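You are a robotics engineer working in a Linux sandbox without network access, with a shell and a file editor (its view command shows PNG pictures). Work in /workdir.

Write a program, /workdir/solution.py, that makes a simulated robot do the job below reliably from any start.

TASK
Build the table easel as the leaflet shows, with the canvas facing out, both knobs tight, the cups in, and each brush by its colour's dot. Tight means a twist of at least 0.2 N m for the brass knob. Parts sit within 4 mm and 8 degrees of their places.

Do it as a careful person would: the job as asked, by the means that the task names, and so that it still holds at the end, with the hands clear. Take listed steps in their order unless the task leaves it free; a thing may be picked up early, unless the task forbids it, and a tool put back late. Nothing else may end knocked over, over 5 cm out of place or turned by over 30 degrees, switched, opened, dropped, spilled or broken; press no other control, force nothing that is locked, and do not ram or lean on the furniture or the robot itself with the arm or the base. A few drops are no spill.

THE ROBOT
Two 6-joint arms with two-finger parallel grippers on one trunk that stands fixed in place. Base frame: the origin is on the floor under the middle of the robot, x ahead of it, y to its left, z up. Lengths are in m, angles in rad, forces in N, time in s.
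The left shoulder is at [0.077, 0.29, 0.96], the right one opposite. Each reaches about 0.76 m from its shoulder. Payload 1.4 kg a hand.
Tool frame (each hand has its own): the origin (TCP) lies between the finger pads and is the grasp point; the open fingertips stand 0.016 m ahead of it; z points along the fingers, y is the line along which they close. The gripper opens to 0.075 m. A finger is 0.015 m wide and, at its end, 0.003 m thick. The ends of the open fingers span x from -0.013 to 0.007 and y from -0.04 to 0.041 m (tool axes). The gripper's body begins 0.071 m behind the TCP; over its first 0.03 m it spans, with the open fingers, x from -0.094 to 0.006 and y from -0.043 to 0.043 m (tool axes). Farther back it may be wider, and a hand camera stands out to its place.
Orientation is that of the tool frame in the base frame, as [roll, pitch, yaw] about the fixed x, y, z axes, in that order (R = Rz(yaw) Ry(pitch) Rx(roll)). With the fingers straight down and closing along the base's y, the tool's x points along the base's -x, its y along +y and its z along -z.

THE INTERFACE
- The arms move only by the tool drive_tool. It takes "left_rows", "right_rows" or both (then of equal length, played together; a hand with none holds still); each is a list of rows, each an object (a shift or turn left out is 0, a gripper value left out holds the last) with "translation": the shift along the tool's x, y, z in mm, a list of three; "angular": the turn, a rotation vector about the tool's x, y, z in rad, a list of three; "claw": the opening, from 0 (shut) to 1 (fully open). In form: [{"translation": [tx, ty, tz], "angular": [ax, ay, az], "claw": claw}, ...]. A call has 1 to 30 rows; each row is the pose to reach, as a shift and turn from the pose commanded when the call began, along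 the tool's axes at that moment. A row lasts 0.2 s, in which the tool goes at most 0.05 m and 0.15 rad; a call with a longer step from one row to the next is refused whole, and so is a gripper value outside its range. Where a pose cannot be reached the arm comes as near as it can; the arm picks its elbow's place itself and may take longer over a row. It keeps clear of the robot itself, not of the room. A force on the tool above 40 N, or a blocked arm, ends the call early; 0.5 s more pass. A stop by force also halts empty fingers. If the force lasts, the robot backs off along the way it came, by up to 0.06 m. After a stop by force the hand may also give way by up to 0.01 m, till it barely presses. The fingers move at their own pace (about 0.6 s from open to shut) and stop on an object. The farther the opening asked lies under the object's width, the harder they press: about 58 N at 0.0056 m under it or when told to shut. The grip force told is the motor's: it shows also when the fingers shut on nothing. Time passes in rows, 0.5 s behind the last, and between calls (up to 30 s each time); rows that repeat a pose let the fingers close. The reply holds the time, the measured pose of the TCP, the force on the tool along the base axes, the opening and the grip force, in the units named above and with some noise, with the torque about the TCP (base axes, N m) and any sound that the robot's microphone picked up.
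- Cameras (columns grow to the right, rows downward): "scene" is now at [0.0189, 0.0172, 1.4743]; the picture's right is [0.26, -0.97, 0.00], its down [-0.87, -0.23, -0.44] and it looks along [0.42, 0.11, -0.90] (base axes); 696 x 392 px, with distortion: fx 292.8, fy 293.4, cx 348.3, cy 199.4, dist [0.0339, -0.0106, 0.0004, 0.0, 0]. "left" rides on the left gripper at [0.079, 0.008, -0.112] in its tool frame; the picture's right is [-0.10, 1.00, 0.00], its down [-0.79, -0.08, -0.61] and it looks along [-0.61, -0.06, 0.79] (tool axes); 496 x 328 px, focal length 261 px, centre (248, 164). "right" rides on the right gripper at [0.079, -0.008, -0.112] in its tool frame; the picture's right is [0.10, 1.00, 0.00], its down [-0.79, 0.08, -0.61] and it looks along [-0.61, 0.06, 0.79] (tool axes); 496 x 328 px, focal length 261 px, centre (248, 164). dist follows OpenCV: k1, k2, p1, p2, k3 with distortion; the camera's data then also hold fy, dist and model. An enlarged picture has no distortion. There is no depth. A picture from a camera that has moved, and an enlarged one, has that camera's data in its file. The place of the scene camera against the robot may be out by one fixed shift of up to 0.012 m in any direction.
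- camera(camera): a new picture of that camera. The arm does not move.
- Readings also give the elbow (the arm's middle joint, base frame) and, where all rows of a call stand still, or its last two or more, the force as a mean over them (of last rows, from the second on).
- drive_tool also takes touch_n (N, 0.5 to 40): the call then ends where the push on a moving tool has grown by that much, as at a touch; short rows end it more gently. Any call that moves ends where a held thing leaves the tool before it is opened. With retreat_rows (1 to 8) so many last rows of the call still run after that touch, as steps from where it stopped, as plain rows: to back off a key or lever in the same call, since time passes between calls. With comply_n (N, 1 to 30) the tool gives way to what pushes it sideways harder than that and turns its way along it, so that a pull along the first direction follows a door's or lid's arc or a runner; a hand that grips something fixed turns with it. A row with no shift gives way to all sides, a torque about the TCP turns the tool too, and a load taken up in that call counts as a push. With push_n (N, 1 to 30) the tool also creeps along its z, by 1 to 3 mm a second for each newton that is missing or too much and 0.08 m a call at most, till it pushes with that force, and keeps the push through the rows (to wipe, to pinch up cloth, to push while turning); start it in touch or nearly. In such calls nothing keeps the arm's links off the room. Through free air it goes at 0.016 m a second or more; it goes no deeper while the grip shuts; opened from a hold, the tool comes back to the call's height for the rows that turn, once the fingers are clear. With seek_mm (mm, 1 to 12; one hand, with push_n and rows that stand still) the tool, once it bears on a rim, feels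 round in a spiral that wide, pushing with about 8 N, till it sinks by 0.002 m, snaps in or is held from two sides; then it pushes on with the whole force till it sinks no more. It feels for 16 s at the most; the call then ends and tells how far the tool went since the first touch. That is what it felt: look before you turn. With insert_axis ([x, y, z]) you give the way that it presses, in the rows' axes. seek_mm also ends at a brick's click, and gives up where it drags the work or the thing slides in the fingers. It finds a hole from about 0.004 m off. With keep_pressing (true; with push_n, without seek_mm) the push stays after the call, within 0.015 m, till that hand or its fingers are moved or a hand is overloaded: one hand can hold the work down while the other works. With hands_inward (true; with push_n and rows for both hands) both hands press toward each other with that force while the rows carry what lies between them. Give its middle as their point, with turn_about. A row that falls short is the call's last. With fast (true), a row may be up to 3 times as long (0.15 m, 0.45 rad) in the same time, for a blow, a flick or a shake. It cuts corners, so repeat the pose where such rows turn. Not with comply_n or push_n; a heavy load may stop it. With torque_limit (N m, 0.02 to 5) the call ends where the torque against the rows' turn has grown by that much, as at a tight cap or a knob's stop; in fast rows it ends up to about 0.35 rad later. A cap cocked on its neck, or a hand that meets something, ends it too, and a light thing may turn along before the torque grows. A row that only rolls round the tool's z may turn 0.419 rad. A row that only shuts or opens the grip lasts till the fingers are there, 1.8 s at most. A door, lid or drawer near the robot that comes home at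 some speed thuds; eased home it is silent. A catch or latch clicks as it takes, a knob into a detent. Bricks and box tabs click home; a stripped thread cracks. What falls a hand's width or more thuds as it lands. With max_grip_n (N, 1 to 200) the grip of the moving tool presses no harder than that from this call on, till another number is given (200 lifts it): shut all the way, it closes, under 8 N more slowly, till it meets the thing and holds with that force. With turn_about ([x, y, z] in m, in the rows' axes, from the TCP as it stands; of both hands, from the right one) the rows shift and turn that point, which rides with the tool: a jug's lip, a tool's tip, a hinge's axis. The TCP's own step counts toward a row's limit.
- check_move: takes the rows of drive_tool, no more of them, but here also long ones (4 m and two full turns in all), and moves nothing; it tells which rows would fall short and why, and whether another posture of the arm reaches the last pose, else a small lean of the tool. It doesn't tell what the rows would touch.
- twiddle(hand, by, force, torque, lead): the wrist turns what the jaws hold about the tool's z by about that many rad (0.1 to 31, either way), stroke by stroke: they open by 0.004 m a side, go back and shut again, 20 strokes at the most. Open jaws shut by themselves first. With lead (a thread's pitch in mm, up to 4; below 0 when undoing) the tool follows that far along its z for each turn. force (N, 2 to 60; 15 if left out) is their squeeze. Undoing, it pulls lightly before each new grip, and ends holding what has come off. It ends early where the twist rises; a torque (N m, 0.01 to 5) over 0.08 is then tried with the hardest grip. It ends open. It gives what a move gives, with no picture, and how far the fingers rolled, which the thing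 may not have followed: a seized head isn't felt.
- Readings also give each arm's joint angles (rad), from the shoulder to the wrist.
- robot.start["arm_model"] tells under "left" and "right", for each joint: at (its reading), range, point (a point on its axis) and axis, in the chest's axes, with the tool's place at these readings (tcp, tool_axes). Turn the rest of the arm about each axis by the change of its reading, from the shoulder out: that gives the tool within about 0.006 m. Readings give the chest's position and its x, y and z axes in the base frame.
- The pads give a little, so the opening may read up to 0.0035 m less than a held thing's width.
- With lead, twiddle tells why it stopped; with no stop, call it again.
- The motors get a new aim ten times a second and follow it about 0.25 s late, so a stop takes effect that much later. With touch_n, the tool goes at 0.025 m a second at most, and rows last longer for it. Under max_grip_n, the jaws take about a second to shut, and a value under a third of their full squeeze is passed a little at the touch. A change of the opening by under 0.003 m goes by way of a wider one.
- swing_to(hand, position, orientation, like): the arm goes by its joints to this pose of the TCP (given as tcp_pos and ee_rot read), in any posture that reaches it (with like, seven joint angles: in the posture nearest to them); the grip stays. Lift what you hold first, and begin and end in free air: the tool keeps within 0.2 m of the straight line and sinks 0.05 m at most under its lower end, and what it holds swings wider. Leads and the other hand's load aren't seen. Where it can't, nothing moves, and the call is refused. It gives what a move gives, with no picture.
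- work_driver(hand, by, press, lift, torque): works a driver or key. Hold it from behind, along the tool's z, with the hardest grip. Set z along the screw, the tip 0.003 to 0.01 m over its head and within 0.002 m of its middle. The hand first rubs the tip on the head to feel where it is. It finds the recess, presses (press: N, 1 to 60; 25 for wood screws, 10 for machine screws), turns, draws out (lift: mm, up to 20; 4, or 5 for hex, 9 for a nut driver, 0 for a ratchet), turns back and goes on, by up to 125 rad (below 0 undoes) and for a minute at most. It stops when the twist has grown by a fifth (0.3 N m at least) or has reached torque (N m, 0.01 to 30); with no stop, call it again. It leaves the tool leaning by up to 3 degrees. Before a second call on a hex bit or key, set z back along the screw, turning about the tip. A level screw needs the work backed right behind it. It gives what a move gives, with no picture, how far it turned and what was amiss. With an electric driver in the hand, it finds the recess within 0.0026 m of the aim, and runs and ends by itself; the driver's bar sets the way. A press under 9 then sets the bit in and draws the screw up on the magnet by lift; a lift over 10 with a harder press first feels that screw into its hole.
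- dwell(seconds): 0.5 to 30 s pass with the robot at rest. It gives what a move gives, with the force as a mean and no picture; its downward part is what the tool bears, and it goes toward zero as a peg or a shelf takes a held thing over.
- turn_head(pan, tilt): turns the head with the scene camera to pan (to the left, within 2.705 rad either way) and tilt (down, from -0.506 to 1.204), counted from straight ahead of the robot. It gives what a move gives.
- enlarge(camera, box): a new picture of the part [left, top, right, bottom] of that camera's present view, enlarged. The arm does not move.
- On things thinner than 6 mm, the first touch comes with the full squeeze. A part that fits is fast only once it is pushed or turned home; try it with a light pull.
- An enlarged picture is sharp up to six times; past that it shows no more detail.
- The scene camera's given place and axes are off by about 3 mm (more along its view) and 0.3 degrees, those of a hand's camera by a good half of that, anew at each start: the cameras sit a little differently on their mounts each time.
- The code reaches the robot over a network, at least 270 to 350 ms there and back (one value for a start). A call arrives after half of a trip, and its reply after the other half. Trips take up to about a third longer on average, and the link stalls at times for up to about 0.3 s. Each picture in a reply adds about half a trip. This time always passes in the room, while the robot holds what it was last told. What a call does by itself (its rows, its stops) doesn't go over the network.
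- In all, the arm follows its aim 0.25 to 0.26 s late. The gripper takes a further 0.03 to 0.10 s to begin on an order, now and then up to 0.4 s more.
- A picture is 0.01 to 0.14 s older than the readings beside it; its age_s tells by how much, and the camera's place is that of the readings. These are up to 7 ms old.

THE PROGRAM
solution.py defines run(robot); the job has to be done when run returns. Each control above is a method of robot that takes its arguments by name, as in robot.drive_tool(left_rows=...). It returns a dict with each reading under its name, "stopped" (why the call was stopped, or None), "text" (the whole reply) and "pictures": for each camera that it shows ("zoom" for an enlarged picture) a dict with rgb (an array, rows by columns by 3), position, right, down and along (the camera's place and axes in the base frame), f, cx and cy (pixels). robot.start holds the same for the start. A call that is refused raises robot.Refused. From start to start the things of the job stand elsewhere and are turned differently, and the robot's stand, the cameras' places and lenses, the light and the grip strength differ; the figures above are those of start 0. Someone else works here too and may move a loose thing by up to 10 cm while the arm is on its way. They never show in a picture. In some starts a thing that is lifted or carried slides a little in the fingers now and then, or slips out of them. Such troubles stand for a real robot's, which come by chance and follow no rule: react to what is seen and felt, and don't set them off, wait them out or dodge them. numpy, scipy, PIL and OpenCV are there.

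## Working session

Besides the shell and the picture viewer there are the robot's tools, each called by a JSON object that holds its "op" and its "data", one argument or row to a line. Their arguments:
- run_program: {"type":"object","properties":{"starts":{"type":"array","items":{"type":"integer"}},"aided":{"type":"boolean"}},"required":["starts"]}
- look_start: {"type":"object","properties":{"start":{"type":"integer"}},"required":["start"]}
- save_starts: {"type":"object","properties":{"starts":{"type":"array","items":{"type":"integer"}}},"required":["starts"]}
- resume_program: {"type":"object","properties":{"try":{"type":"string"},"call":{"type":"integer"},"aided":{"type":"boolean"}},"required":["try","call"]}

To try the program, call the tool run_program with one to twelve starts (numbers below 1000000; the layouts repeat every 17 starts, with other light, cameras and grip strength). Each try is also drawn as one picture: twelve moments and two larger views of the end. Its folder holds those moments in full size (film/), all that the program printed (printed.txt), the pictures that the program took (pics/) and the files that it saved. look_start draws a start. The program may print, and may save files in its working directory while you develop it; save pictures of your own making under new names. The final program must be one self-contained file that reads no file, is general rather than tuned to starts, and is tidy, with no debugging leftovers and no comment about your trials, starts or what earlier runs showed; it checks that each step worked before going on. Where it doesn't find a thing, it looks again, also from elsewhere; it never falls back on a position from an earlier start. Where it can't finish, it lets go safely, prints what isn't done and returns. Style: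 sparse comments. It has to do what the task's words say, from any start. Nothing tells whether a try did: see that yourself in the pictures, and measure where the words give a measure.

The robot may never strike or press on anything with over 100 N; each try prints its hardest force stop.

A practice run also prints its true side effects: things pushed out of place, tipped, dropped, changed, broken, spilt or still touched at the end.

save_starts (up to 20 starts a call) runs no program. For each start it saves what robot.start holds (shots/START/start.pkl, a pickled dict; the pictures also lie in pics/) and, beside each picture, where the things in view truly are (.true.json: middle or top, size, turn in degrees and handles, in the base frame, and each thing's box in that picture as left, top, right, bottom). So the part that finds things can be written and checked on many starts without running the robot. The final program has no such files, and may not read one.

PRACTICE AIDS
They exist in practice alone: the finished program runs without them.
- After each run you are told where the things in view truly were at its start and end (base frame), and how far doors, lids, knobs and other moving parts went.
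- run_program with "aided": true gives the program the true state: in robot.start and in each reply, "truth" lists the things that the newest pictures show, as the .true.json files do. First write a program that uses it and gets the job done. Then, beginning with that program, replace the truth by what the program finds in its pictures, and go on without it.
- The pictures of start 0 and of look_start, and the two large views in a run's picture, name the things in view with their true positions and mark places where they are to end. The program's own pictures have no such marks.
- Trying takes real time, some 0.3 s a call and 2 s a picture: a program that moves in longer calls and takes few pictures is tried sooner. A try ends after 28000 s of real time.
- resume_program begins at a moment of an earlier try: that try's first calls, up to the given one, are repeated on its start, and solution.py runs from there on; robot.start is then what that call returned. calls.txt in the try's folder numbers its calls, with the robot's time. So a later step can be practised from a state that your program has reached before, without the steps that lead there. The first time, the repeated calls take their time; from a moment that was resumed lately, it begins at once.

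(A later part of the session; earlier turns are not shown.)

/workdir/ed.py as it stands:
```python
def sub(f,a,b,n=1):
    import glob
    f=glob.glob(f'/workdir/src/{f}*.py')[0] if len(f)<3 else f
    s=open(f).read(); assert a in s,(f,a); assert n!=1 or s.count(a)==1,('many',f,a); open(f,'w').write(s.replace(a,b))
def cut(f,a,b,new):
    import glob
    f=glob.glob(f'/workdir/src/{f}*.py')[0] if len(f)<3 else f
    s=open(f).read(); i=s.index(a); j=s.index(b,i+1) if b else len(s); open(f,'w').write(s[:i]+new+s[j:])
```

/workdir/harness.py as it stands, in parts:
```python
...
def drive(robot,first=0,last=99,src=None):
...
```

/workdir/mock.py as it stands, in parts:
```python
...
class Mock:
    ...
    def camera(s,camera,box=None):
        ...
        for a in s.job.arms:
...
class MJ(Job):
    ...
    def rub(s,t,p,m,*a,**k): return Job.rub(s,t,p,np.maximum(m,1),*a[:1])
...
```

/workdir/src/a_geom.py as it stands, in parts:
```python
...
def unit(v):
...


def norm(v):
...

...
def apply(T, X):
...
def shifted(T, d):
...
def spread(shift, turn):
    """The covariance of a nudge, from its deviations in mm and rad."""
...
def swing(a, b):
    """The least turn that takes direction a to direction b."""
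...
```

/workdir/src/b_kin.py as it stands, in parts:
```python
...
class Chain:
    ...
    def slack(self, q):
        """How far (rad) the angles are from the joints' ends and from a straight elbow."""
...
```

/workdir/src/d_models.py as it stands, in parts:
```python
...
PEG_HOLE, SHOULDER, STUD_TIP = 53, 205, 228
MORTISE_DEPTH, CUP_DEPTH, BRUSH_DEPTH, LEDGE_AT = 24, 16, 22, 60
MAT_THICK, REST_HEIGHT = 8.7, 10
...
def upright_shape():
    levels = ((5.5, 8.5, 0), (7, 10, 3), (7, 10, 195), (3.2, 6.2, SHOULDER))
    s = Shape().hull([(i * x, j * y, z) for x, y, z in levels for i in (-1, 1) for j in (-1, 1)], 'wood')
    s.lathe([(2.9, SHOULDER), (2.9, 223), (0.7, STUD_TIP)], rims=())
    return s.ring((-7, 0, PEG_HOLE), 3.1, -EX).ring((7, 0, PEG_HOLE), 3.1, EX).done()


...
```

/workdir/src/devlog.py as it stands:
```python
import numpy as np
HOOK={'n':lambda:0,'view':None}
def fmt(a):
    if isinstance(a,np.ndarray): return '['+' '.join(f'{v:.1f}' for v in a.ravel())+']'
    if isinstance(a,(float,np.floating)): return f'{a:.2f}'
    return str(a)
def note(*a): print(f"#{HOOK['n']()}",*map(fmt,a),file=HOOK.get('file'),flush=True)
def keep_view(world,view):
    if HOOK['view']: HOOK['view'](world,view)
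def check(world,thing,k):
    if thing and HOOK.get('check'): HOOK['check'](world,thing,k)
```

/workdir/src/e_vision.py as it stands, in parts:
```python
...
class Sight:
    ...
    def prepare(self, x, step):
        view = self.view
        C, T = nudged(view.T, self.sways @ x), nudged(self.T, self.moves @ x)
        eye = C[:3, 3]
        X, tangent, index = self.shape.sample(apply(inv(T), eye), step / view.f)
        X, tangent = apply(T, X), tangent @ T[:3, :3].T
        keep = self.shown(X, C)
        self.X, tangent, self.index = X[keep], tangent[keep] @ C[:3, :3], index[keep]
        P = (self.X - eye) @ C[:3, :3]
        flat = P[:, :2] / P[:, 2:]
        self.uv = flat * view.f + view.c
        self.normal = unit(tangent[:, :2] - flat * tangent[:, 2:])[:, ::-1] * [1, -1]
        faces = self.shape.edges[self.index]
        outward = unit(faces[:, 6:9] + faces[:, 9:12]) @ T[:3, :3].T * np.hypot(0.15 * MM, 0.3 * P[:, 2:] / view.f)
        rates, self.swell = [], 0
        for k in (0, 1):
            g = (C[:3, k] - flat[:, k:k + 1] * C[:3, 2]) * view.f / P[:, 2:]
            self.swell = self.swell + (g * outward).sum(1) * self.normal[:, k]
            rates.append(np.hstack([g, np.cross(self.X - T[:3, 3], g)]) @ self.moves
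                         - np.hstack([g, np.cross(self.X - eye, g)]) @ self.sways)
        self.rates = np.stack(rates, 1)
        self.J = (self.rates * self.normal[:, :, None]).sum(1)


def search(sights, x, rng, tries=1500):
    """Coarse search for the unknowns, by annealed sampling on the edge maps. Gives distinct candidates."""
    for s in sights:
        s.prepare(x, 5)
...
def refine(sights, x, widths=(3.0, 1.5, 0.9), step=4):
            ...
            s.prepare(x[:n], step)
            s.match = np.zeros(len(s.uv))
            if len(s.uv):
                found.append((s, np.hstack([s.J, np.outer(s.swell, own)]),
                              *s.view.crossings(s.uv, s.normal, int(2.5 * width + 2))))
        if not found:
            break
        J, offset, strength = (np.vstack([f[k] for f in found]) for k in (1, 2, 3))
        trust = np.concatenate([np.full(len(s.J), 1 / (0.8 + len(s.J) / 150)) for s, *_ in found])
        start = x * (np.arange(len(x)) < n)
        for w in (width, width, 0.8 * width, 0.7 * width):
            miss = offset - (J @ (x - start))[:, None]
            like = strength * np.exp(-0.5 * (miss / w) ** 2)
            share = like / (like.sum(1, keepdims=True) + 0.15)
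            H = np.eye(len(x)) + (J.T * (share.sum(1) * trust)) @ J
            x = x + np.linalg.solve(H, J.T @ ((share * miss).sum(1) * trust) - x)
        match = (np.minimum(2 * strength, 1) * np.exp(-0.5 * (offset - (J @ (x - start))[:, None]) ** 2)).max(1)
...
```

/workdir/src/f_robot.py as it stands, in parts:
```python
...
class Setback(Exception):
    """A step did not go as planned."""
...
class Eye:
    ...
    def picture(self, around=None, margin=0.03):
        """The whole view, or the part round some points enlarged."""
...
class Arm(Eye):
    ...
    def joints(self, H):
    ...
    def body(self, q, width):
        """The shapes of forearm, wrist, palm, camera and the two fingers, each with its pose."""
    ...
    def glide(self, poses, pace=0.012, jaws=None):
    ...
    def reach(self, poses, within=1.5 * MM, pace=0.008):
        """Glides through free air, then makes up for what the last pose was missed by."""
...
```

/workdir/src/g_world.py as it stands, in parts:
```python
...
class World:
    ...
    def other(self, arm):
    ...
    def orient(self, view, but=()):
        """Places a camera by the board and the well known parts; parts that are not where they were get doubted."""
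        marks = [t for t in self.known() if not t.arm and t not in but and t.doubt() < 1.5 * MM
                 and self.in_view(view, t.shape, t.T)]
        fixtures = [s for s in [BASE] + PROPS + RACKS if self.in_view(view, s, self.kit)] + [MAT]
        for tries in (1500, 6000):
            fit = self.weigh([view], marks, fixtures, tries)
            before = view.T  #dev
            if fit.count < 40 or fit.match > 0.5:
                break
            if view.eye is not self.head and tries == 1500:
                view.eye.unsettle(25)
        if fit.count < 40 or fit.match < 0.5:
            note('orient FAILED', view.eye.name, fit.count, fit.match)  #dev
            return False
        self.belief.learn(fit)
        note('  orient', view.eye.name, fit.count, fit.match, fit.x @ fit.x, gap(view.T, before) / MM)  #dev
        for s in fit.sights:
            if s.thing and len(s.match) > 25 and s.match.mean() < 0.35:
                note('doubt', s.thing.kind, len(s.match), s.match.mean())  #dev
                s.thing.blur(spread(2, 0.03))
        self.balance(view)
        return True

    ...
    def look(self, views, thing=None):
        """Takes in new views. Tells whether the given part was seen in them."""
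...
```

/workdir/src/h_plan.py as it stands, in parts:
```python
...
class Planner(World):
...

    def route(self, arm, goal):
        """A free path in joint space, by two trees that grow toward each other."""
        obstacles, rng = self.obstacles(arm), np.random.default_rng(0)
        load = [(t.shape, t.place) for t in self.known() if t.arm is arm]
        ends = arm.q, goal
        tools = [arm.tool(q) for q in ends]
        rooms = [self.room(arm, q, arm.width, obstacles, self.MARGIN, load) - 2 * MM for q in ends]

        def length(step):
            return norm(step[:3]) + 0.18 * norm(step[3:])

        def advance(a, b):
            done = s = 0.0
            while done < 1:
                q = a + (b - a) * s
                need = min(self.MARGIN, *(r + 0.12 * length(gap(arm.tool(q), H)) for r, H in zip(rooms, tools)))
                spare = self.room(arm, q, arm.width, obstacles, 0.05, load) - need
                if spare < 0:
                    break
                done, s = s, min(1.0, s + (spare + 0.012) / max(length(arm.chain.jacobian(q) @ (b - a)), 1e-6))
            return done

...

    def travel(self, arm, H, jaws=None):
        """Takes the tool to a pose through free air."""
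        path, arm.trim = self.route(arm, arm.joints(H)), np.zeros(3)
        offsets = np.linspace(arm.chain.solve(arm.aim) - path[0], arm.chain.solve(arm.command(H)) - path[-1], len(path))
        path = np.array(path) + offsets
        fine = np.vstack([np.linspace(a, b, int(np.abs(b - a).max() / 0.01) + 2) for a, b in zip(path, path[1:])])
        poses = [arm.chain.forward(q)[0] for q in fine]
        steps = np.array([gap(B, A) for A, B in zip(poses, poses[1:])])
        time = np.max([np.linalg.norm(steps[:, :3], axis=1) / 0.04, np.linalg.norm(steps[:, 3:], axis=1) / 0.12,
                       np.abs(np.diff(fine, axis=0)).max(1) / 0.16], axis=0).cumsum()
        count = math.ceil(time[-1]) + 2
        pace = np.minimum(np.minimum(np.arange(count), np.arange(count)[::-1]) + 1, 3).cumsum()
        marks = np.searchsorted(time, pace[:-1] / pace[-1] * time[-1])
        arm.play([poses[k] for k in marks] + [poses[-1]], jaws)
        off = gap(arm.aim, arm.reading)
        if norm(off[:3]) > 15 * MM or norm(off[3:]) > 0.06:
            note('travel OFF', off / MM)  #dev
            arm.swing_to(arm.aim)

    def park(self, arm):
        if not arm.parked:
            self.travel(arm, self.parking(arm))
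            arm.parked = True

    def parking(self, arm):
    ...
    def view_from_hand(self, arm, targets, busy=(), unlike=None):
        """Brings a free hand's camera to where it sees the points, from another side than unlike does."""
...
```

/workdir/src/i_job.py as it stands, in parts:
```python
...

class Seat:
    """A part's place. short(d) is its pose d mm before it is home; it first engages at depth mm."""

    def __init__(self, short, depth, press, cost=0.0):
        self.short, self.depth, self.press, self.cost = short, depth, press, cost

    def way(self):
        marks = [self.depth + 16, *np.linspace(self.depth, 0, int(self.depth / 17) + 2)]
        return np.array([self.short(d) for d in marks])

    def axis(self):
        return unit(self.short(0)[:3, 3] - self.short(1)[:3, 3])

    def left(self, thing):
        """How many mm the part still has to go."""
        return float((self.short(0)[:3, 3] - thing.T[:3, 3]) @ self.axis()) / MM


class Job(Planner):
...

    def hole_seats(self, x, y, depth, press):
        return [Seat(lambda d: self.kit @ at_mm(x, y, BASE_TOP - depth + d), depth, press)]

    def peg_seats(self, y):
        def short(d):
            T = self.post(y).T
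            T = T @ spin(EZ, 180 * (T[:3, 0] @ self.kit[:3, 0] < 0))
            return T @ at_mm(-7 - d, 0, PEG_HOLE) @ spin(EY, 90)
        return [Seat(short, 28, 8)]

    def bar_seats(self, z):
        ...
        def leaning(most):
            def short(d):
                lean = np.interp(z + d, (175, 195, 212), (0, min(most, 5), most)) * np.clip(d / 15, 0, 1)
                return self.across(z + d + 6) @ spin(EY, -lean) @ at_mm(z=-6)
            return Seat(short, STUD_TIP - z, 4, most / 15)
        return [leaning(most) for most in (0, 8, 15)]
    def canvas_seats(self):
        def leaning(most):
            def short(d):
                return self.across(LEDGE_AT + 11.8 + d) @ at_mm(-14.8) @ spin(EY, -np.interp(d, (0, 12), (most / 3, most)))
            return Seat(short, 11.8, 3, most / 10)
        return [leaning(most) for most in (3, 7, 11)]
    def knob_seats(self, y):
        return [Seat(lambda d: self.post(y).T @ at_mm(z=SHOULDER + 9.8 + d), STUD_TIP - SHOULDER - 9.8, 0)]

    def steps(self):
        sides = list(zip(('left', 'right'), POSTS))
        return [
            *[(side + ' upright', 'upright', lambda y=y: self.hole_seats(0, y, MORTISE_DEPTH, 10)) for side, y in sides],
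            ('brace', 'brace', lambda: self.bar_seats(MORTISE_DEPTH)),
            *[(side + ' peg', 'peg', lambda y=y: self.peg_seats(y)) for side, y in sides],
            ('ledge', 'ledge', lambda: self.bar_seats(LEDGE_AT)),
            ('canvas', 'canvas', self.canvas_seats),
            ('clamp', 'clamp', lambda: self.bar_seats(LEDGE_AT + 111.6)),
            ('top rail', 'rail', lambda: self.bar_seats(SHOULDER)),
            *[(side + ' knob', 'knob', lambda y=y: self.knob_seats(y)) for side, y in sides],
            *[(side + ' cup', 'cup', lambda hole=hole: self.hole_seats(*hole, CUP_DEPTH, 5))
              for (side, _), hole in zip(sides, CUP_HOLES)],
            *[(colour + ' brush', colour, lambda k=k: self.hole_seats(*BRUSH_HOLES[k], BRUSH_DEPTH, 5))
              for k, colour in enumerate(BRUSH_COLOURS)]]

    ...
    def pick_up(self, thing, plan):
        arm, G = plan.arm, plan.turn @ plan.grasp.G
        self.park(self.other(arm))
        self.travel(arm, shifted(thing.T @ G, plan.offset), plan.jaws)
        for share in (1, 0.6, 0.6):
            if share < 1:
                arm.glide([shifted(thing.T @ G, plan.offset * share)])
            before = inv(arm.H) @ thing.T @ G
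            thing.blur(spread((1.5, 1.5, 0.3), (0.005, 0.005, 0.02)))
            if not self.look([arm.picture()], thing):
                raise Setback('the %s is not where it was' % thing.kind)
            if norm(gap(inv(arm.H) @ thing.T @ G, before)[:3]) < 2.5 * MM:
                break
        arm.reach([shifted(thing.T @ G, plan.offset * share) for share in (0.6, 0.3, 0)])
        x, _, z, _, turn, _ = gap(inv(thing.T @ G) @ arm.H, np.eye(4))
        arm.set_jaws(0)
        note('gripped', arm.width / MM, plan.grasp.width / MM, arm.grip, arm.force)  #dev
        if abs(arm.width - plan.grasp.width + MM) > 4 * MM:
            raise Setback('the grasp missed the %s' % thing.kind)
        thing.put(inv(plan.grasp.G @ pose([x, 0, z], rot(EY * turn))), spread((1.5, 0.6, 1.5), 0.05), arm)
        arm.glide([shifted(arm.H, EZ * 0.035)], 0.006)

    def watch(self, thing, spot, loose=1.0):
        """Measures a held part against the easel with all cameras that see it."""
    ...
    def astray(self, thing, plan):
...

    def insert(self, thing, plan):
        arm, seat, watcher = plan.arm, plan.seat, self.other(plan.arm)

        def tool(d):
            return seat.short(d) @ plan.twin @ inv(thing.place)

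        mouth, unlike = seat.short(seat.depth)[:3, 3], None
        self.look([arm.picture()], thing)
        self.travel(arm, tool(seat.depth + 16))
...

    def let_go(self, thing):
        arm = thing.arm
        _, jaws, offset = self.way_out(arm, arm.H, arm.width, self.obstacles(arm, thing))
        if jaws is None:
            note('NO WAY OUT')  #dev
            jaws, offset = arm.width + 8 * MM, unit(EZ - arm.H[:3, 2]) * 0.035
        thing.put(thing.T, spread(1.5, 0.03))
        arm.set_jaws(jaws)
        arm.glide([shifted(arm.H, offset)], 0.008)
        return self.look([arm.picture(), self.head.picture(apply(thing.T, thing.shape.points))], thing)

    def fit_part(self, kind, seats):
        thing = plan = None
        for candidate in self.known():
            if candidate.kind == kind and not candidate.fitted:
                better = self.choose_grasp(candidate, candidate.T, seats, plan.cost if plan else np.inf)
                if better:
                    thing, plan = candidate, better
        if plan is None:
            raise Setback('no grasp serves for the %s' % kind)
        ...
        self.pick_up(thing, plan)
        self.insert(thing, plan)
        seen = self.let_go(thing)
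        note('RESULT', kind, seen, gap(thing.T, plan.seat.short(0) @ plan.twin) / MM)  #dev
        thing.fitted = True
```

View /workdir/tmp/a.png

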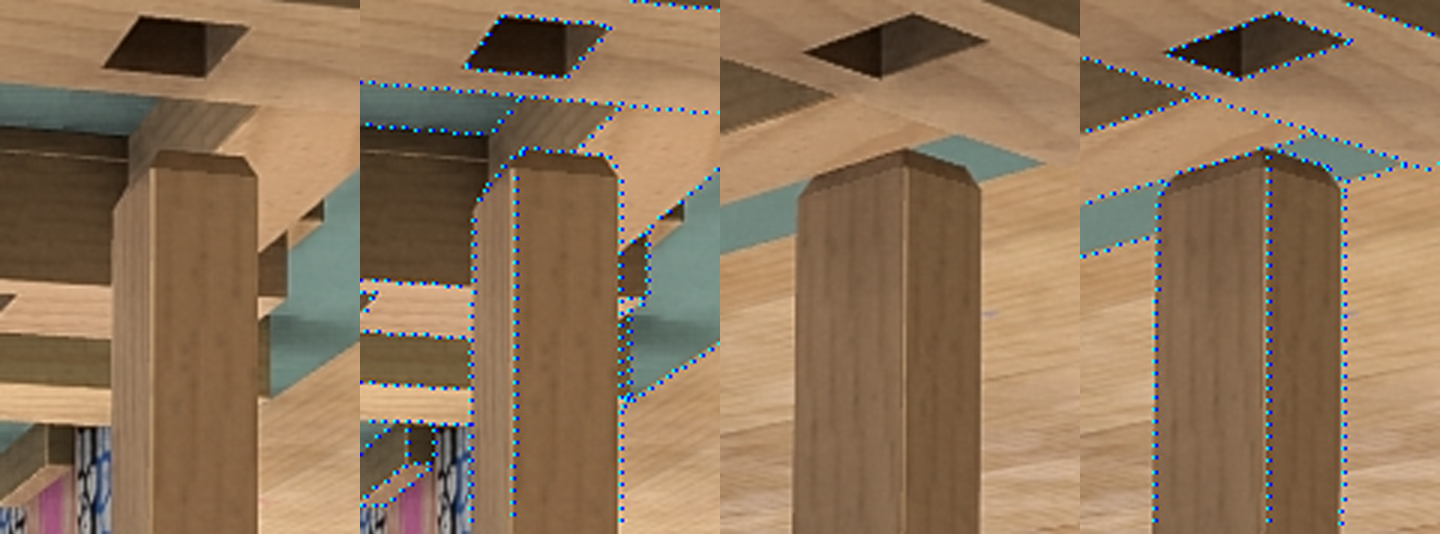

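```bash
cd /workdir && python - <<'E'
from ed import *
sub('e',"""        self.J = (self.rates * self.normal[:, :, None]).sum(1)
""","""        self.J = (self.rates * self.normal[:, :, None]).sum(1)
        sight = apply(inv(T), eye) - faces[:, :3]
        bevel = (np.minimum((faces[:, 6:9] * sight).sum(1), (faces[:, 9:12] * sight).sum(1)) > 0) & (faces[:, 13] >= 0)
        shared = np.bincount(self.index)[self.index] * np.where(bevel, 0.8, 0.03)
        self.trust = 1 / (0.8 + len(P) / 150 + shared)
""")
sub('e',"trust = np.concatenate([np.full(len(s.J), 1 / (0.8 + len(s.J) / 150)) for s, *_ in found])","trust = np.concatenate([s.trust for s, *_ in found])")
sub('d',"LEDGE_AT = 24, 16","LEDGE_AT = 22.8, 16")
sub('d',"levels = ((5.5, 8.5, 0), (7, 10, 3), (7, 10, 195)","levels = ((5.3, 8.3, 0), (6.9, 9.9, 3), (6.9, 9.9, 195)")
cut('h',"    def route(self","        def length(step)",'''    def escape(self, arm, q, room):
        """The shortest straight way out of a tight place, as joint angles."""
        H, here, best = arm.tool(q), room(q), [q]
        ways = [-H[:3, 2], EZ, -self.kit[:3, 0]]
        ways += [unit(a + b) for a, b in itertools.combinations(ways, 2)] + [EY, -EY]
        paths, most = [[q] for _ in ways], here + 3 * MM
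        for distance in np.arange(0.01, 0.3 * (here < 0.012), 0.01):
            for k in [k for k, path in enumerate(paths) if path]:
                q = arm.joints(shifted(H, ways[k] * distance))
                free = room(q)
                paths[k] = paths[k] + [q] if arm.slack(q) > 0.02 and free > min(here - 0.5 * MM, 0.6 * here) else None
                if paths[k] and free > most:
                    best, most = paths[k], free
            if most > self.MARGIN:
                break
        return best

    def route(self, arm, ends, room):
        """A free path in joint space, by two trees that grow toward each other."""
        rng = np.random.default_rng(0)
        tools = [arm.tool(q) for q in ends]
        rooms = [room(q) - 2 * MM for q in ends]

''')
sub('h',"spare = self.room(arm, q, arm.width, obstacles, 0.05, load) - need","spare = room(q) - need")
cut('h',"    def travel(self","        off = gap(arm.aim",'''    def travel(self, arm, H, jaws=None):
        """Takes the tool to a pose through free air, slowly where things are near."""
        obstacles, load = self.obstacles(arm), [(arm.held.shape, arm.held.place)] if arm.held else []
        jaws, arm.trim = jaws or arm.width, np.zeros(3)

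        def room(q, width=max(jaws, arm.width)):
            return self.room(arm, q, width, obstacles, 0.05, load)

        out = self.escape(arm, arm.q, lambda q: room(q, arm.width))
        arm.glide([arm.tool(q) for q in out[1:]], 0.015)
        home = self.escape(arm, arm.joints(H), room)
        path = self.route(arm, (arm.q, home[-1]), room) + home[-2::-1]
        fine = np.vstack([np.linspace(a, b, int(np.abs(b - a).max() / 0.01) + 2) for a, b in zip(path, path[1:])])
        poses = [arm.tool(q) for q in fine]
        steps = np.array([gap(B, A) for A, B in zip(poses, poses[1:])])
        care = self.MARGIN / np.clip([room(q) for q in fine[::5]], self.MARGIN / 3, self.MARGIN)
        time = np.max([np.linalg.norm(steps[:, :3], axis=1) / 0.04, np.linalg.norm(steps[:, 3:], axis=1) / 0.12,
                       np.abs(np.diff(fine, axis=0)).max(1) / 0.14], axis=0)
        time = (time * care.repeat(5)[:len(time)]).cumsum()
        count = math.ceil(time[-1]) + 2
        pace = np.minimum(np.minimum(np.arange(count), np.arange(count)[::-1]) + 1, 3).cumsum()
        marks = np.searchsorted(time, pace[:-1] / pace[-1] * time[-1])
        arm.glide([poses[k] for k in marks] + [H], 0.048, None if jaws == arm.width or load else jaws)
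''')
sub('h',"""        jaws, arm.trim = jaws or arm.width, np.zeros(3)

        def room(q, width=max(jaws, arm.width)):""","""        arm.trim = np.zeros(3)

        def room(q, width=max(jaws or 0, arm.width)):""")
sub('h',"0.048, None if jaws == arm.width or load else jaws)","0.048, jaws)")
sub('i',"spread((1.5, 0.6, 1.5), 0.05), arm)","spread((1.5, 0.6, 1.5), (0.015, 0.05, 0.015)), arm)")
cut('i',"    def insert(self","    def let_go",'''    def present(self, thing, plan):
        """Brings the held part before its place and finds out just how it stands to it."""
        arm, seat, watcher = plan.arm, plan.seat, self.other(plan.arm)
        mouth, unlike = seat.short(seat.depth)[:3, 3], None
        self.look([arm.picture()], thing)
        self.travel(arm, self.tool(thing, plan, seat.depth + 16))
        self.watch(thing, mouth, 3)
        for _ in range(2):
            rates = swing(EZ, seat.axis())[:, :2].T @ thing.rates()[:3]
            doubt = math.sqrt(np.linalg.eigvalsh(rates @ self.belief.cov @ rates.T).max())
            note('  doubt', doubt / MM)  #dev
            busy = arm.body(arm.joints(self.tool(thing, plan, 0)), 0.04)
            if doubt < (1.8 if thing.kind in BARS else 0.8) * MM or not self.view_from_hand(watcher, mouth, busy, unlike):
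                break
            self.look([watcher.picture()], thing)
            self.look([watcher.picture(mouth, 0.065)], thing)
            unlike = watcher.camera[:3, 3]

    def tool(self, thing, plan, d):
        return plan.seat.short(d) @ plan.twin @ inv(thing.place)

    def press_on(self, thing, plan, until, forces):
        """Works the part along its way, harder each time that it gets no farther."""
        seat, stride, forces = plan.seat, 4, list(forces)
        left = seat.left(thing)
        while forces and left > until:
            guided = left < min(seat.depth - 7, seat.snug)
            count = max(12, int(stride / 2.5))
            marks = np.linspace(left - 1, max(left - stride, -3), count)
            bias = self.astray(thing, plan) * guided * 0.7
            gain = left - self.rub(thing, plan, marks, 1, np.linspace(0.3, 3, count).clip(0, 1) * forces[0], seat.wiggle, bias)
            left, stride = left - gain, np.clip(4 + 2 * gain, 4, 50)
            if gain < 1.5:
                forces.pop(0)
        return left

    def insert(self, thing, plan):
        arm, seat = plan.arm, plan.seat
        mouth = seat.short(seat.depth)[:3, 3]
        for radius in (1.5, 2.5, 1.5, 4):
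            arm.reach([self.tool(thing, plan, seat.depth + 5)], 2 * MM)
            self.watch(thing, mouth)
            note('  hover', seat.left(thing), self.astray(thing, plan) / MM)  #dev
            self.rub(thing, plan, np.linspace(seat.depth + 3, seat.depth - 5, 12), radius, np.linspace(-1, 1, 12).clip(0))
            if self.press_on(thing, plan, seat.depth - 9, (2, 4)) < seat.depth - 6.5:
                break
            note('not in')  #dev
            self.watch(thing, mouth, 2)
        else:
            raise Setback('the %s does not go in' % thing.kind)
        self.press_on(thing, plan, -4, seat.forces)
        self.rub(thing, plan, [seat.left(thing)] * 2, bias=self.astray(thing, plan))

''')
sub('i',"""        self.insert(thing, plan)
""","""        self.present(thing, plan)
        self.insert(thing, plan)
""")
cut('i',"class Seat","    def way(",'''class Seat:
    """A part's place. short(d) is its pose d mm before it is home; it engages at depth and is guided from snug on."""

    def __init__(self, short, depth, forces, wiggle, cost=0.0, snug=999):
        self.short, self.depth, self.forces, self.wiggle, self.cost, self.snug = short, depth, forces, wiggle, cost, snug

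''')
sub('i',"def hole_seats(self, x, y, depth, press):","def hole_seats(self, x, y, depth):")
sub('i',"depth + d), depth, press)]","depth + d), depth, (3, 6, 9), 2.5)]")
sub('i',"Seat(short, 28, 8)","Seat(short, 28, (3, 6), 2.5)")
sub('i',"Seat(short, STUD_TIP - z, 4, most / 15)","Seat(short, STUD_TIP - z, (1, 2, 4), 1.0, most / 15, 183 - z)")
sub('i',"Seat(short, 11.8, 3, most / 10)","Seat(short, 11.8, (1,), 0.5, most / 10, -9)")
sub('i',"SHOULDER - 9.8, 0)]","SHOULDER - 9.8, (1,), 1.0)]")
sub('i',"MORTISE_DEPTH, 10)","MORTISE_DEPTH)"); sub('i',"CUP_DEPTH, 5)","CUP_DEPTH)"); sub('i',"BRUSH_DEPTH, 5)","BRUSH_DEPTH)")
sub('i',"thing.put(thing.T, spread(1.5, 0.03))","""home = plan.seat.short(max(plan.seat.left(thing), 0)) @ plan.twin
        thing.put(home, spread((1, 1, 2), (0.02, 0.02, 0.01)), about=home[:3, 3])""")
sub('i',"def let_go(self, thing):","def let_go(self, thing, plan):"); sub('i',"self.let_go(thing)","self.let_go(thing, plan)")
sub('g',"            note('orient FAILED', view.eye.name, fit.count, fit.match)  #dev","            note('orient FAILED' if fit.count >= 40 else '  orient none', view.eye.name, fit.count, fit.match)  #dev")
E
cat > solution.py <<'E'
import sys; sys.path.insert(0,'/workdir')
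from harness import *
def run(robot):
    drive(robot,0,8)
E
export OMP_NUM_THREADS=1; (timeout 500 python mock.py 0 2 > tmp/m1.txt 2>&1 &  timeout 500 python mock.py 1 3 > tmp/m2.txt 2>&1; wait); cat tmp/m1.txt tmp/m2.txt
```

```text
0 [0.52 0.1 ] upr:l1.6 upr:r1.6 bra:l2.9 peg:l2.6 peg:r2.4 led:l3.0 can:r3.6 cla:l2.9 rai:l1.6 kno:l2.5 kno:r2.6 cup:l1.2 cup:r1.2 red:r2.4 yel:r2.2 gre:r1.9 blu:r1.9 calls 550 pics 209 t 1139
2 [0.57 0.  ] upr:r1.6 upr:r1.6 brace:FAIL no grasp serves for the brace(1s) peg:r2.6 peg:r2.4 led:l5.2 canvas:FAIL no grasp serves for the canvas(0s) clamp:FAIL no grasp serves for the clamp(0s) rai:l2.7 kno:r3.0 kno:r3.3 cup:r1.1 cup:r1.2 red:r2.4 yel:r2.2 gre:r2.0 blu:r2.0 calls 461 pics 180 t 935
1 [0.42 0.  ] upr:r1.4 upr:r1.4 bra:l2.8(4s) peg:FAIL no grasp serves for the peg(1s) peg:FAIL no grasp serves for the peg(1s) led:l2.3 can:r1.6 clamp:FAIL no grasp serves for the clamp(0s) rai:l1.1 kno:r2.3 kno:r2.5 cup:r0.9 cup:r1.0 red:FAIL no free way for the right arm(2s) yel:r2.0 gre:r1.7 blu:r1.7 calls 425 pics 157 t 875
3 [0.47 0.05] upr:r1.6 upr:r1.5 bra:l2.3 peg:r2.6 peg:FAIL no free way for the right arm(3s) led:l2.6 can:r1.8 cla:l3.8 rai:l1.3 kno:r2.7 kno:r2.6 cup:r1.1 cup:r1.1 red:r2.3 yel:r2.1 gre:r1.8 blu:r1.8 calls 535 pics 198 t 1112
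#249 NO WAY OUT
```

```bash
cd /workdir && export OMP_NUM_THREADS=1; nohup python mock.py 4 5 6 7 8 9 10 11 12 13 14 15 16 > tmp/m1.txt 2>&1 &
```

```text
(no output)
```

{"op": "run_program", "data": {
  "starts": [0,9],
  "aided": true
}}

```text
start 0: the program ran to its end; ended at 650 s after 306 calls; force stops 0; side effects: none; picture: runs/014_start0/film.png
truly, at the start (base frame, m): easel upright middle [0.59, -0.09, 0.863], turned -90.0 degrees; ledge peg middle [0.394, -0.12, 0.756], turned -90.0 degrees; easel upright middle [0.52, -0.09, 0.863], turned -90.0 degrees; ledge peg middle [0.394, -0.18, 0.756], turned -90.0 degrees; bottom brace middle [0.49, 0.29, 0.765], turned 0.0 degrees; canvas ledge middle [0.49, 0.354, 0.771], turned 0.0 degrees; canvas clamp middle [0.49, 0.437, 0.761], turned -180.0 degrees; top rail middle [0.49, 0.49, 0.764], turned 0.0 degrees; painted canvas middle [0.6, -0.225, 0.799], turned -90.0 degrees; dipping cup middle [0.47, -0.09, 0.769], turned 51.0 degrees; dipping cup middle [0.45, -0.177, 0.769], turned -90.0 degrees; red stencil brush middle [0.525, -0.245, 0.802], turned -90.0 degrees; yellow stencil brush middle [0.525, -0.155, 0.802], turned -90.0 degrees; green stencil brush middle [0.525, -0.29, 0.802], turned -90.0 degrees; blue stencil brush middle [0.525, -0.2, 0.802], turned -90.0 degrees; brass knob middle [0.352, -0.216, 0.756], turned 163.0 degrees
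truly, at the end (base frame, m): easel upright middle [0.519, 0.03, 0.868], turned -90.0 degrees; easel upright middle [0.519, 0.17, 0.868], turned -90.0 degrees; bottom brace middle [0.521, 0.1, 0.783], turned -90.0 degrees; canvas ledge middle [0.513, 0.099, 0.825], turned -90.0 degrees; canvas clamp middle [0.512, 0.099, 0.929], turned -90.0 degrees; top rail middle [0.518, 0.099, 0.964], turned -90.0 degrees; painted canvas middle [0.504, 0.101, 0.876], turned -90.0 degrees; dipping cup middle [0.47, -0.09, 0.769], turned 51.0 degrees; dipping cup middle [0.45, -0.177, 0.769], turned -90.0 degrees; red stencil brush middle [0.525, -0.245, 0.802], turned -90.0 degrees; yellow stencil brush middle [0.525, -0.155, 0.802], turned -90.0 degrees; green stencil brush middle [0.525, -0.29, 0.802], turned -90.0 degrees; blue stencil brush middle [0.525, -0.2, 0.802], turned -90.0 degrees; brass knob middle [0.352, -0.216, 0.756], turned 163.0 degrees; brass knob middle [0.475, -0.329, 0.749], turned 127.0 degrees; easel base middle [0.491, 0.1, 0.763], turned -90.0 degrees

start 9: the program ran to its end; ended at 223 s after 109 calls; force stops 0; side effects: easel upright2 is still touched; picture: runs/014_start9/film.png
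truly, at the start (base frame, m): easel upright middle [0.54, -0.04, 0.863], turned -90.0 degrees; ledge peg middle [0.344, -0.07, 0.756], turned -90.0 degrees; easel upright middle [0.47, -0.04, 0.863], turned -90.0 degrees; ledge peg middle [0.344, -0.13, 0.756], turned -90.0 degrees; bottom brace middle [0.44, 0.34, 0.765], turned 0.0 degrees; canvas ledge middle [0.44, 0.404, 0.771], turned 0.0 degrees; canvas clamp middle [0.44, 0.487, 0.761], turned -180.0 degrees; top rail middle [0.44, 0.54, 0.764], turned 0.0 degrees; painted canvas middle [0.55, -0.175, 0.799], turned -90.0 degrees; dipping cup middle [0.412, -0.04, 0.769], turned -23.0 degrees; dipping cup middle [0.425, -0.097, 0.769], turned 60.0 degrees; red stencil brush middle [0.475, -0.195, 0.802], turned -90.0 degrees; yellow stencil brush middle [0.475, -0.105, 0.802], turned -90.0 degrees; green stencil brush middle [0.475, -0.24, 0.802], turned -90.0 degrees; blue stencil brush middle [0.475, -0.15, 0.802], turned -90.0 degrees; brass knob middle [0.424, -0.193, 0.756], turned -136.0 degrees
truly, at the end (base frame, m): easel upright middle [0.456, 0.09, 0.863], turned -90.0 degrees; ledge peg middle [0.282, 0.0, 0.756], turned -82.0 degrees; easel upright middle [0.369, 0.3, 0.868], turned -83.0 degrees; ledge peg middle [0.29, -0.059, 0.756], turned -82.0 degrees; bottom brace middle [0.324, 0.419, 0.765], turned 7.0 degrees; canvas ledge middle [0.315, 0.483, 0.771], turned 7.0 degrees; canvas clamp middle [0.305, 0.565, 0.761], turned -173.0 degrees; painted canvas middle [0.5, -0.077, 0.799], turned -83.0 degrees; dipping cup middle [0.345, 0.039, 0.769], turned -16.0 degrees; dipping cup middle [0.365, -0.016, 0.769], turned 67.0 degrees; red stencil brush middle [0.432, -0.107, 0.802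], turned -80.0 degrees; yellow stencil brush middle [0.416, -0.018, 0.802], turned -82.0 degrees; green stencil brush middle [0.434, -0.152, 0.802], turned -85.0 degrees; blue stencil brush middle [0.422, -0.062, 0.802], turned -83.0 degrees; brass knob middle [0.377, -0.112, 0.756], turned -128.0 degrees; brass knob middle [0.37, -0.333, 0.747], turned -135.0 degrees
```

```bash
cd /workdir; cat tmp/m1.txt | sed 's/no grasp serves for the/NG/g; s/upr:[lr]1.. //g'; for d in runs/014*; do echo $d; grep -v "^#[0-9]*  " $d/log.txt | cut -c1-170; done
```

```text
4 [0.47 0.  ] bra:l2.9 peg:r2.7 peg:r2.5 led:l3.0 can:r1.8 cla:l2.4 rai:l1.4 kno:r2.5 kno:r2.1 cup:r1.1 cup:r1.0 red:FAIL no free way for the right arm(3s) yel:r2.0 gre:r1.8 blu:r1.8 calls 514 pics 191 t 1069
5 [0.47 0.  ] bra:l2.9 peg:r2.7 peg:r2.5 led:l3.0 can:r1.8 cla:l1.5 rai:l1.4 kno:r2.5 kno:r2.2 cup:r1.1(4s) cup:FAIL NG cup(2s) red:r2.1 yel:r2.0 gre:r1.8 blu:r1.8 calls 518 pics 191 t 1080
6 [0.37 0.15] bra:l2.1(8s) peg:FAIL NG peg(1s) peg:FAIL NG peg(1s) led:l2.2 can:r1.5 cla:l1.6 rai:l1.0 kno:l2.1 kno:r2.2 cup:r1.0 cup:r1.0 red:r2.2(5s) yel:r2.2 gre:r1.8 blu:r1.7 calls 473 pics 173 t 991
7 [0.52 0.1 ] bra:l2.9 peg:l2.6 peg:r2.5 led:l3.0 can:r3.6 cla:l3.4 rai:l1.7 kno:l3.0 kno:r2.6 cup:l1.2 cup:r1.2 red:r2.4 yel:r2.2 gre:r1.9 blu:r1.9 calls 542 pics 204 t 1127
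8 [0.42 0.05] bra:l2.2 peg:FAIL NG peg(1s) peg:FAIL NG peg(1s) led:l2.3 can:r1.6 clamp:FAIL NG clamp(0s) rai:l1.1 kno:r2.5 kno:r2.1 cup:r0.9 cup:r1.1 red:FAIL no free way for the right arm(3s) yel:r2.0 gre:r1.8 blu:r1.7 calls 412 pics 152 t 849
#141 NO WAY OUT
9 [0.47 0.15] bra:l2.3 peg:FAIL no free way for the left arm(4s) peg:r2.4 led:l2.4 can:r2.4 cla:l2.0 rai:l1.4 kno:l2.5 kno:r2.5 cup:l1.1 cup:l1.1 red:r2.4 yel:l2.1 gre:r1.9 blu:r1.9 calls 509 pics 186 t 1073
#176 NO WAY OUT
10 [0.42 0.05] bra:l2.2 peg:FAIL NG peg(2s) peg:FAIL NG peg(1s) led:l2.3 can:r1.6 clamp:FAIL NG clamp(0s) rai:l1.1 kno:r2.5 kno:r2.1 cup:r0.9 cup:r1.1 red:FAIL no free way for the right arm(3s) yel:r2.0 gre:r1.8 blu:r1.7 calls 412 pics 152 t 849
11 [0.52 0.1 ] bra:l2.9 peg:l2.6 peg:r2.4 led:l3.0 can:r3.6 cla:l2.9 rai:l1.6 kno:l2.6 kno:r2.6 cup:l1.1 cup:r1.2 red:r2.4 yel:r2.2 gre:r1.9 blu:r1.9 calls 544 pics 204 t 1136
12 [0.42 0.  ] bra:l2.8 peg:FAIL NG peg(1s) peg:FAIL NG peg(1s) led:l2.4 can:r1.6 clamp:FAIL NG clamp(0s) rai:l1.1 kno:r2.3 kno:r2.0 cup:r1.0 cup:r1.0 red:FAIL no free way for the right arm(2s) yel:r2.0 gre:r1.7 blu:r1.7 calls 422 pics 157 t 869
#141 NO WAY OUT
13 [0.52 0.  ] bra:l4.3 peg:r2.6 peg:r2.4 led:l4.1 can:r3.0 clamp:FAIL NG clamp(0s) rai:l1.8 kno:r2.8 kno:r2.5 cup:r1.1 cup:r1.2 red:r2.3 yel:r2.1 gre:r1.9 blu:r1.9 calls 527 pics 201 t 1080
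14 [0.52 0.1 ] bra:l2.9 peg:l2.6 peg:r2.4 led:l3.0 can:r3.6 cla:l2.9 rai:l1.6 kno:l2.7 kno:r2.6 cup:l1.1 cup:r1.2 red:r2.4 yel:r2.2 gre:r1.9 blu:r1.9 calls 542 pics 204 t 1126
15 [0.47 0.05] bra:l2.3 peg:r2.6 peg:r2.4 led:l2.6 can:r1.8 cla:l3.8 rai:l1.3 kno:r2.7 kno:r2.2 cup:r1.1 cup:r1.1 red:r2.3 yel:r2.1 gre:r1.8 blu:r1.8 calls 566 pics 214 t 1165
#274 NO WAY OUT
16 [0.42 0.  ] bra:l2.8(6s) peg:FAIL NG peg(2s) peg:FAIL NG peg(1s) led:l2.4 can:r1.6 cla:r3.1 rai:l1.1 kno:r2.4 kno:r2.2 cup:r1.0 cup:r1.0 red:FAIL no free way for the right arm(3s) yel:r2.0 gre:r1.7 blu:r1.7 calls 448 pics 165 t 925
runs/014_start0
#5 kit 0.82 [518.0 94.3 741.7] 0.00
#27 fingers 167 0.55 [-0.1 -0.0 -3.4 -5.0 -0.5 -0.9]
#29 fingers 163 0.56 [-0.3 -0.3 -3.5 -7.4 0.2 -1.4]
#32 fingers 177 0.60 [-1.7 -0.8 5.4 -5.9 -1.7 -0.6]
#32 follow FAILED knob r22:0.59/0.2 col 0.80 x2 0.85 [0.0 0.0 0.0 0.0 0.0 0.0]
#34 fingers 176 0.53 [-1.6 -1.1 5.5 -8.9 -2.7 -0.4]
#34 follow FAILED knob r38:0.71/-0.2 col 0.25 x2 1.62 [0.0 0.0 0.0 0.0 0.0 0.0]
#35 TRUTH 17 upright:[-1.8 -1.1 1.6] tilt 1/0 dyaw -0 knob:[0.2 -0.6 0.1] tilt 9/0 dyaw 106
#35 STEP 0 left upright real 95 cpu 20
#35 PLAN left 1.60 [-1.7 0.0 131.0] z [8.7 0.0 -5.0] jaws 36.00 seat 0.00
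#42 gripped 19.10 20.00 57.90 [0.8 -1.7 0.6]
#68 RESULT upright True [0.0 0.2 -0.1 1.0 -4.3 -0.0]
#68 STEP 1 right upright real 234 cpu 23
#68 PLAN right 1.63 [-1.7 0.0 131.0] z [8.7 0.0 -5.0] jaws 36.00 seat 0.00
#78 gripped 19.10 20.00 57.50 [1.2 1.1 0.8]
#106 RESULT upright True [-0.1 0.1 0.3 0.5 -1.2 -0.1]
#106 STEP 2 brace real 369 cpu 27
#106 PLAN left 2.96 [-2.7 22.8 18.5] z [2.0 -2.6 -9.4] jaws 49.56 seat 0.53
#115 gripped 32.50 33.56 57.60 [-1.5 0.0 0.9]
#139 RESULT brace True [-0.0 0.6 0.3 -0.5 -8.4 7.6]
#139 STEP 3 left peg real 513 cpu 33
#139 PLAN left 2.64 [-9.2 0.0 -21.2] z [7.1 -5.0 -5.0] jaws 30.00 seat 0.00
#149 gripped 12.80 14.00 57.90 [0.4 -2.0 1.3]
#164 NO WAY OUT
#168 RESULT peg True [0.8 -0.6 -1.3 -0.3 -4.8 5.3]
#168 STEP 4 right peg real 632 cpu 37
#168 PLAN right 2.43 [-9.2 0.0 -21.2] z [7.1 5.0 -5.0] jaws 30.00 seat 0.00
#174 gripped 12.80 14.00 57.90 [-1.2 -0.3 1.8]
#195 RESULT peg True [1.0 0.1 -1.5 0.1 -4.7 -1.0]
#195 STEP 5 ledge real 752 cpu 41
#195 PLAN left 3.03 [-7.8 22.8 19.0] z [1.3 -2.6 -9.6] jaws 60.82 seat 0.53
#202 gripped 43.80 44.82 57.40 [0.2 -0.1 0.3]
#224 RESULT ledge True [-0.5 -0.4 -1.2 -3.5 -22.1 -0.1]
#224 STEP 6 canvas real 886 cpu 45
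#224 PLAN right 3.79 [-0.0 18.5 90.3] z [0.3 7.7 -6.4] jaws 28.90 seat 0.70
#233 gripped 12.20 12.90 58.20 [1.2 -1.6 2.1]
#249 RESULT canvas True [0.4 1.4 -0.9 -1.3 38.1 -4.2]
#249 STEP 7 clamp real 956 cpu 48
#249 PLAN left 2.92 [-9.5 -10.0 17.4] z [1.6 -0.0 -9.9] jaws 58.15 seat 0.53
#257 gripped 47.00 48.15 57.90 [3.4 1.4 0.4]
#279 RESULT clamp True [0.4 -0.7 0.0 2.2 21.0 7.3]
#279 STEP 8 top rail real 1056 cpu 50
#279 PLAN left 1.73 [-2.1 7.9 16.6] z [1.3 -6.4 -7.5] jaws 44.98 seat 0.00
#286 gripped 27.80 28.98 57.60 [-0.0 0.5 1.4]
#306 RESULT rail True [-0.1 -0.8 -0.7 -4.3 2.6 3.2]
#306 STEP 9 left knob real 1172 cpu 52
runs/014_start9
#5 kit 0.76 [467.9 152.6 751.2] -0.12
#27 fingers 168 0.64 [-0.5 0.1 -1.9 -5.1 0.1 1.8]
#29 fingers 167 0.57 [-0.5 -0.2 -1.9 -7.8 0.3 2.3]
#32 fingers 167 0.60 [1.0 -1.1 0.2 -4.2 0.4 -1.6]
#32 follow FAILED upright r49:0.49/-2.2 col 0.92 x2 8.58 [0.0 0.0 0.0 0.0 0.0 0.0]
#32 follow FAILED upright r31:0.55/0.7 col 0.94 x2 1.42 [0.0 0.0 0.0 0.0 0.0 0.0]
#34 fingers 169 0.60 [1.0 -1.4 0.3 -6.9 0.6 -2.0]
#35 TRUTH 17 upright:[-1.1 -0.6 2.6] tilt 1/0 dyaw -70 knob:[0.7 -0.2 -1.1] tilt 6/0 dyaw 46
#35 STEP 0 left upright real 98 cpu 20
#35 PLAN left 1.46 [-1.7 0.0 131.0] z [8.7 -0.0 -5.0] jaws 36.00 seat 0.00
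#42 gripped 19.10 20.00 50.00 [-1.9 2.3 0.2]
#67 RESULT upright True [-0.2 0.1 -0.2 1.7 1.7 -0.3]
#67 STEP 1 right upright real 222 cpu 23
#67 PLAN left 1.56 [-1.7 0.0 131.0] z [8.7 -0.0 -5.0] jaws 36.00 seat 0.00
#79 gripped 16.30 20.00 49.90 [1.4 -0.3 0.3]
#85 orient FAILED scene 635 0.13
#85 follow FAILED upright l0:0.00/0.0 s18:0.29/-0.8 col 0.75 x2 1.85 [0.0 0.0 0.0 0.0 0.0 0.0]
#87 orient FAILED right 858 0.29
#87 follow FAILED upright r74:0.08/0.0 col 0.35 x2 0.03 [0.0 0.0 0.0 0.0 0.0 0.0]
#88 orient FAILED right 925 0.16
#88 follow FAILED upright r70:0.14/-0.0 col 0.75 x2 6.16 [0.0 0.0 0.0 0.0 0.0 0.0]
#90 orient FAILED right 728 0.26
#91 orient FAILED right 778 0.23
#95 orient FAILED left 46 0.46
#95 orient FAILED scene 586 0.13
#95 orient FAILED right 752 0.24
#104 orient FAILED left 136 0.39
#104 orient FAILED scene 296 0.13
#104 follow FAILED upright l73:0.21/-0.2 s37:0.29/-0.8 col 0.25 x2 5.07 [0.0 0.0 0.0 0.0 0.0 0.0]
#104 RESULT upright True [-0.5 0.4 0.7 -22.6 -22.3 4.5]
#104 STEP 2 brace real 353 cpu 30
#104 PLAN left 2.88 [-2.6 31.8 18.3] z [2.0 -1.8 -9.6] jaws 49.56 seat 0.00
#109 orient FAILED left 709 0.10
#109 follow FAILED brace l139:0.15/0.2 col 0.45 x2 2.33 [0.0 0.0 0.0 0.0 0.0 0.0]
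#109 follow FAILED upright l19:0.30/-0.1 col 0.88 x2 4.59 [0.0 0.0 0.0 0.0 0.0 0.0]
#109 CRASH Traceback (most recent call last):
  File "/workdir/harness.py", line 67, in drive
    if k<=last: job.fit_part(kind,seats())
                ~~~~~~~~~~~~^^^^^^^^^^^^^^
  File "/workdir/src/i_job.py", line 232, in fit_part
    self.pick_up(thing, plan)
    ~~~~~~~~~~~~^^^^^^^^^^^^^
  File "/workdir/src/i_job.py", line 117, in pick_up
    raise Setback('the %s is not where it was' % thing.kind)
f_robot.Setback: the brace is not where it was
```

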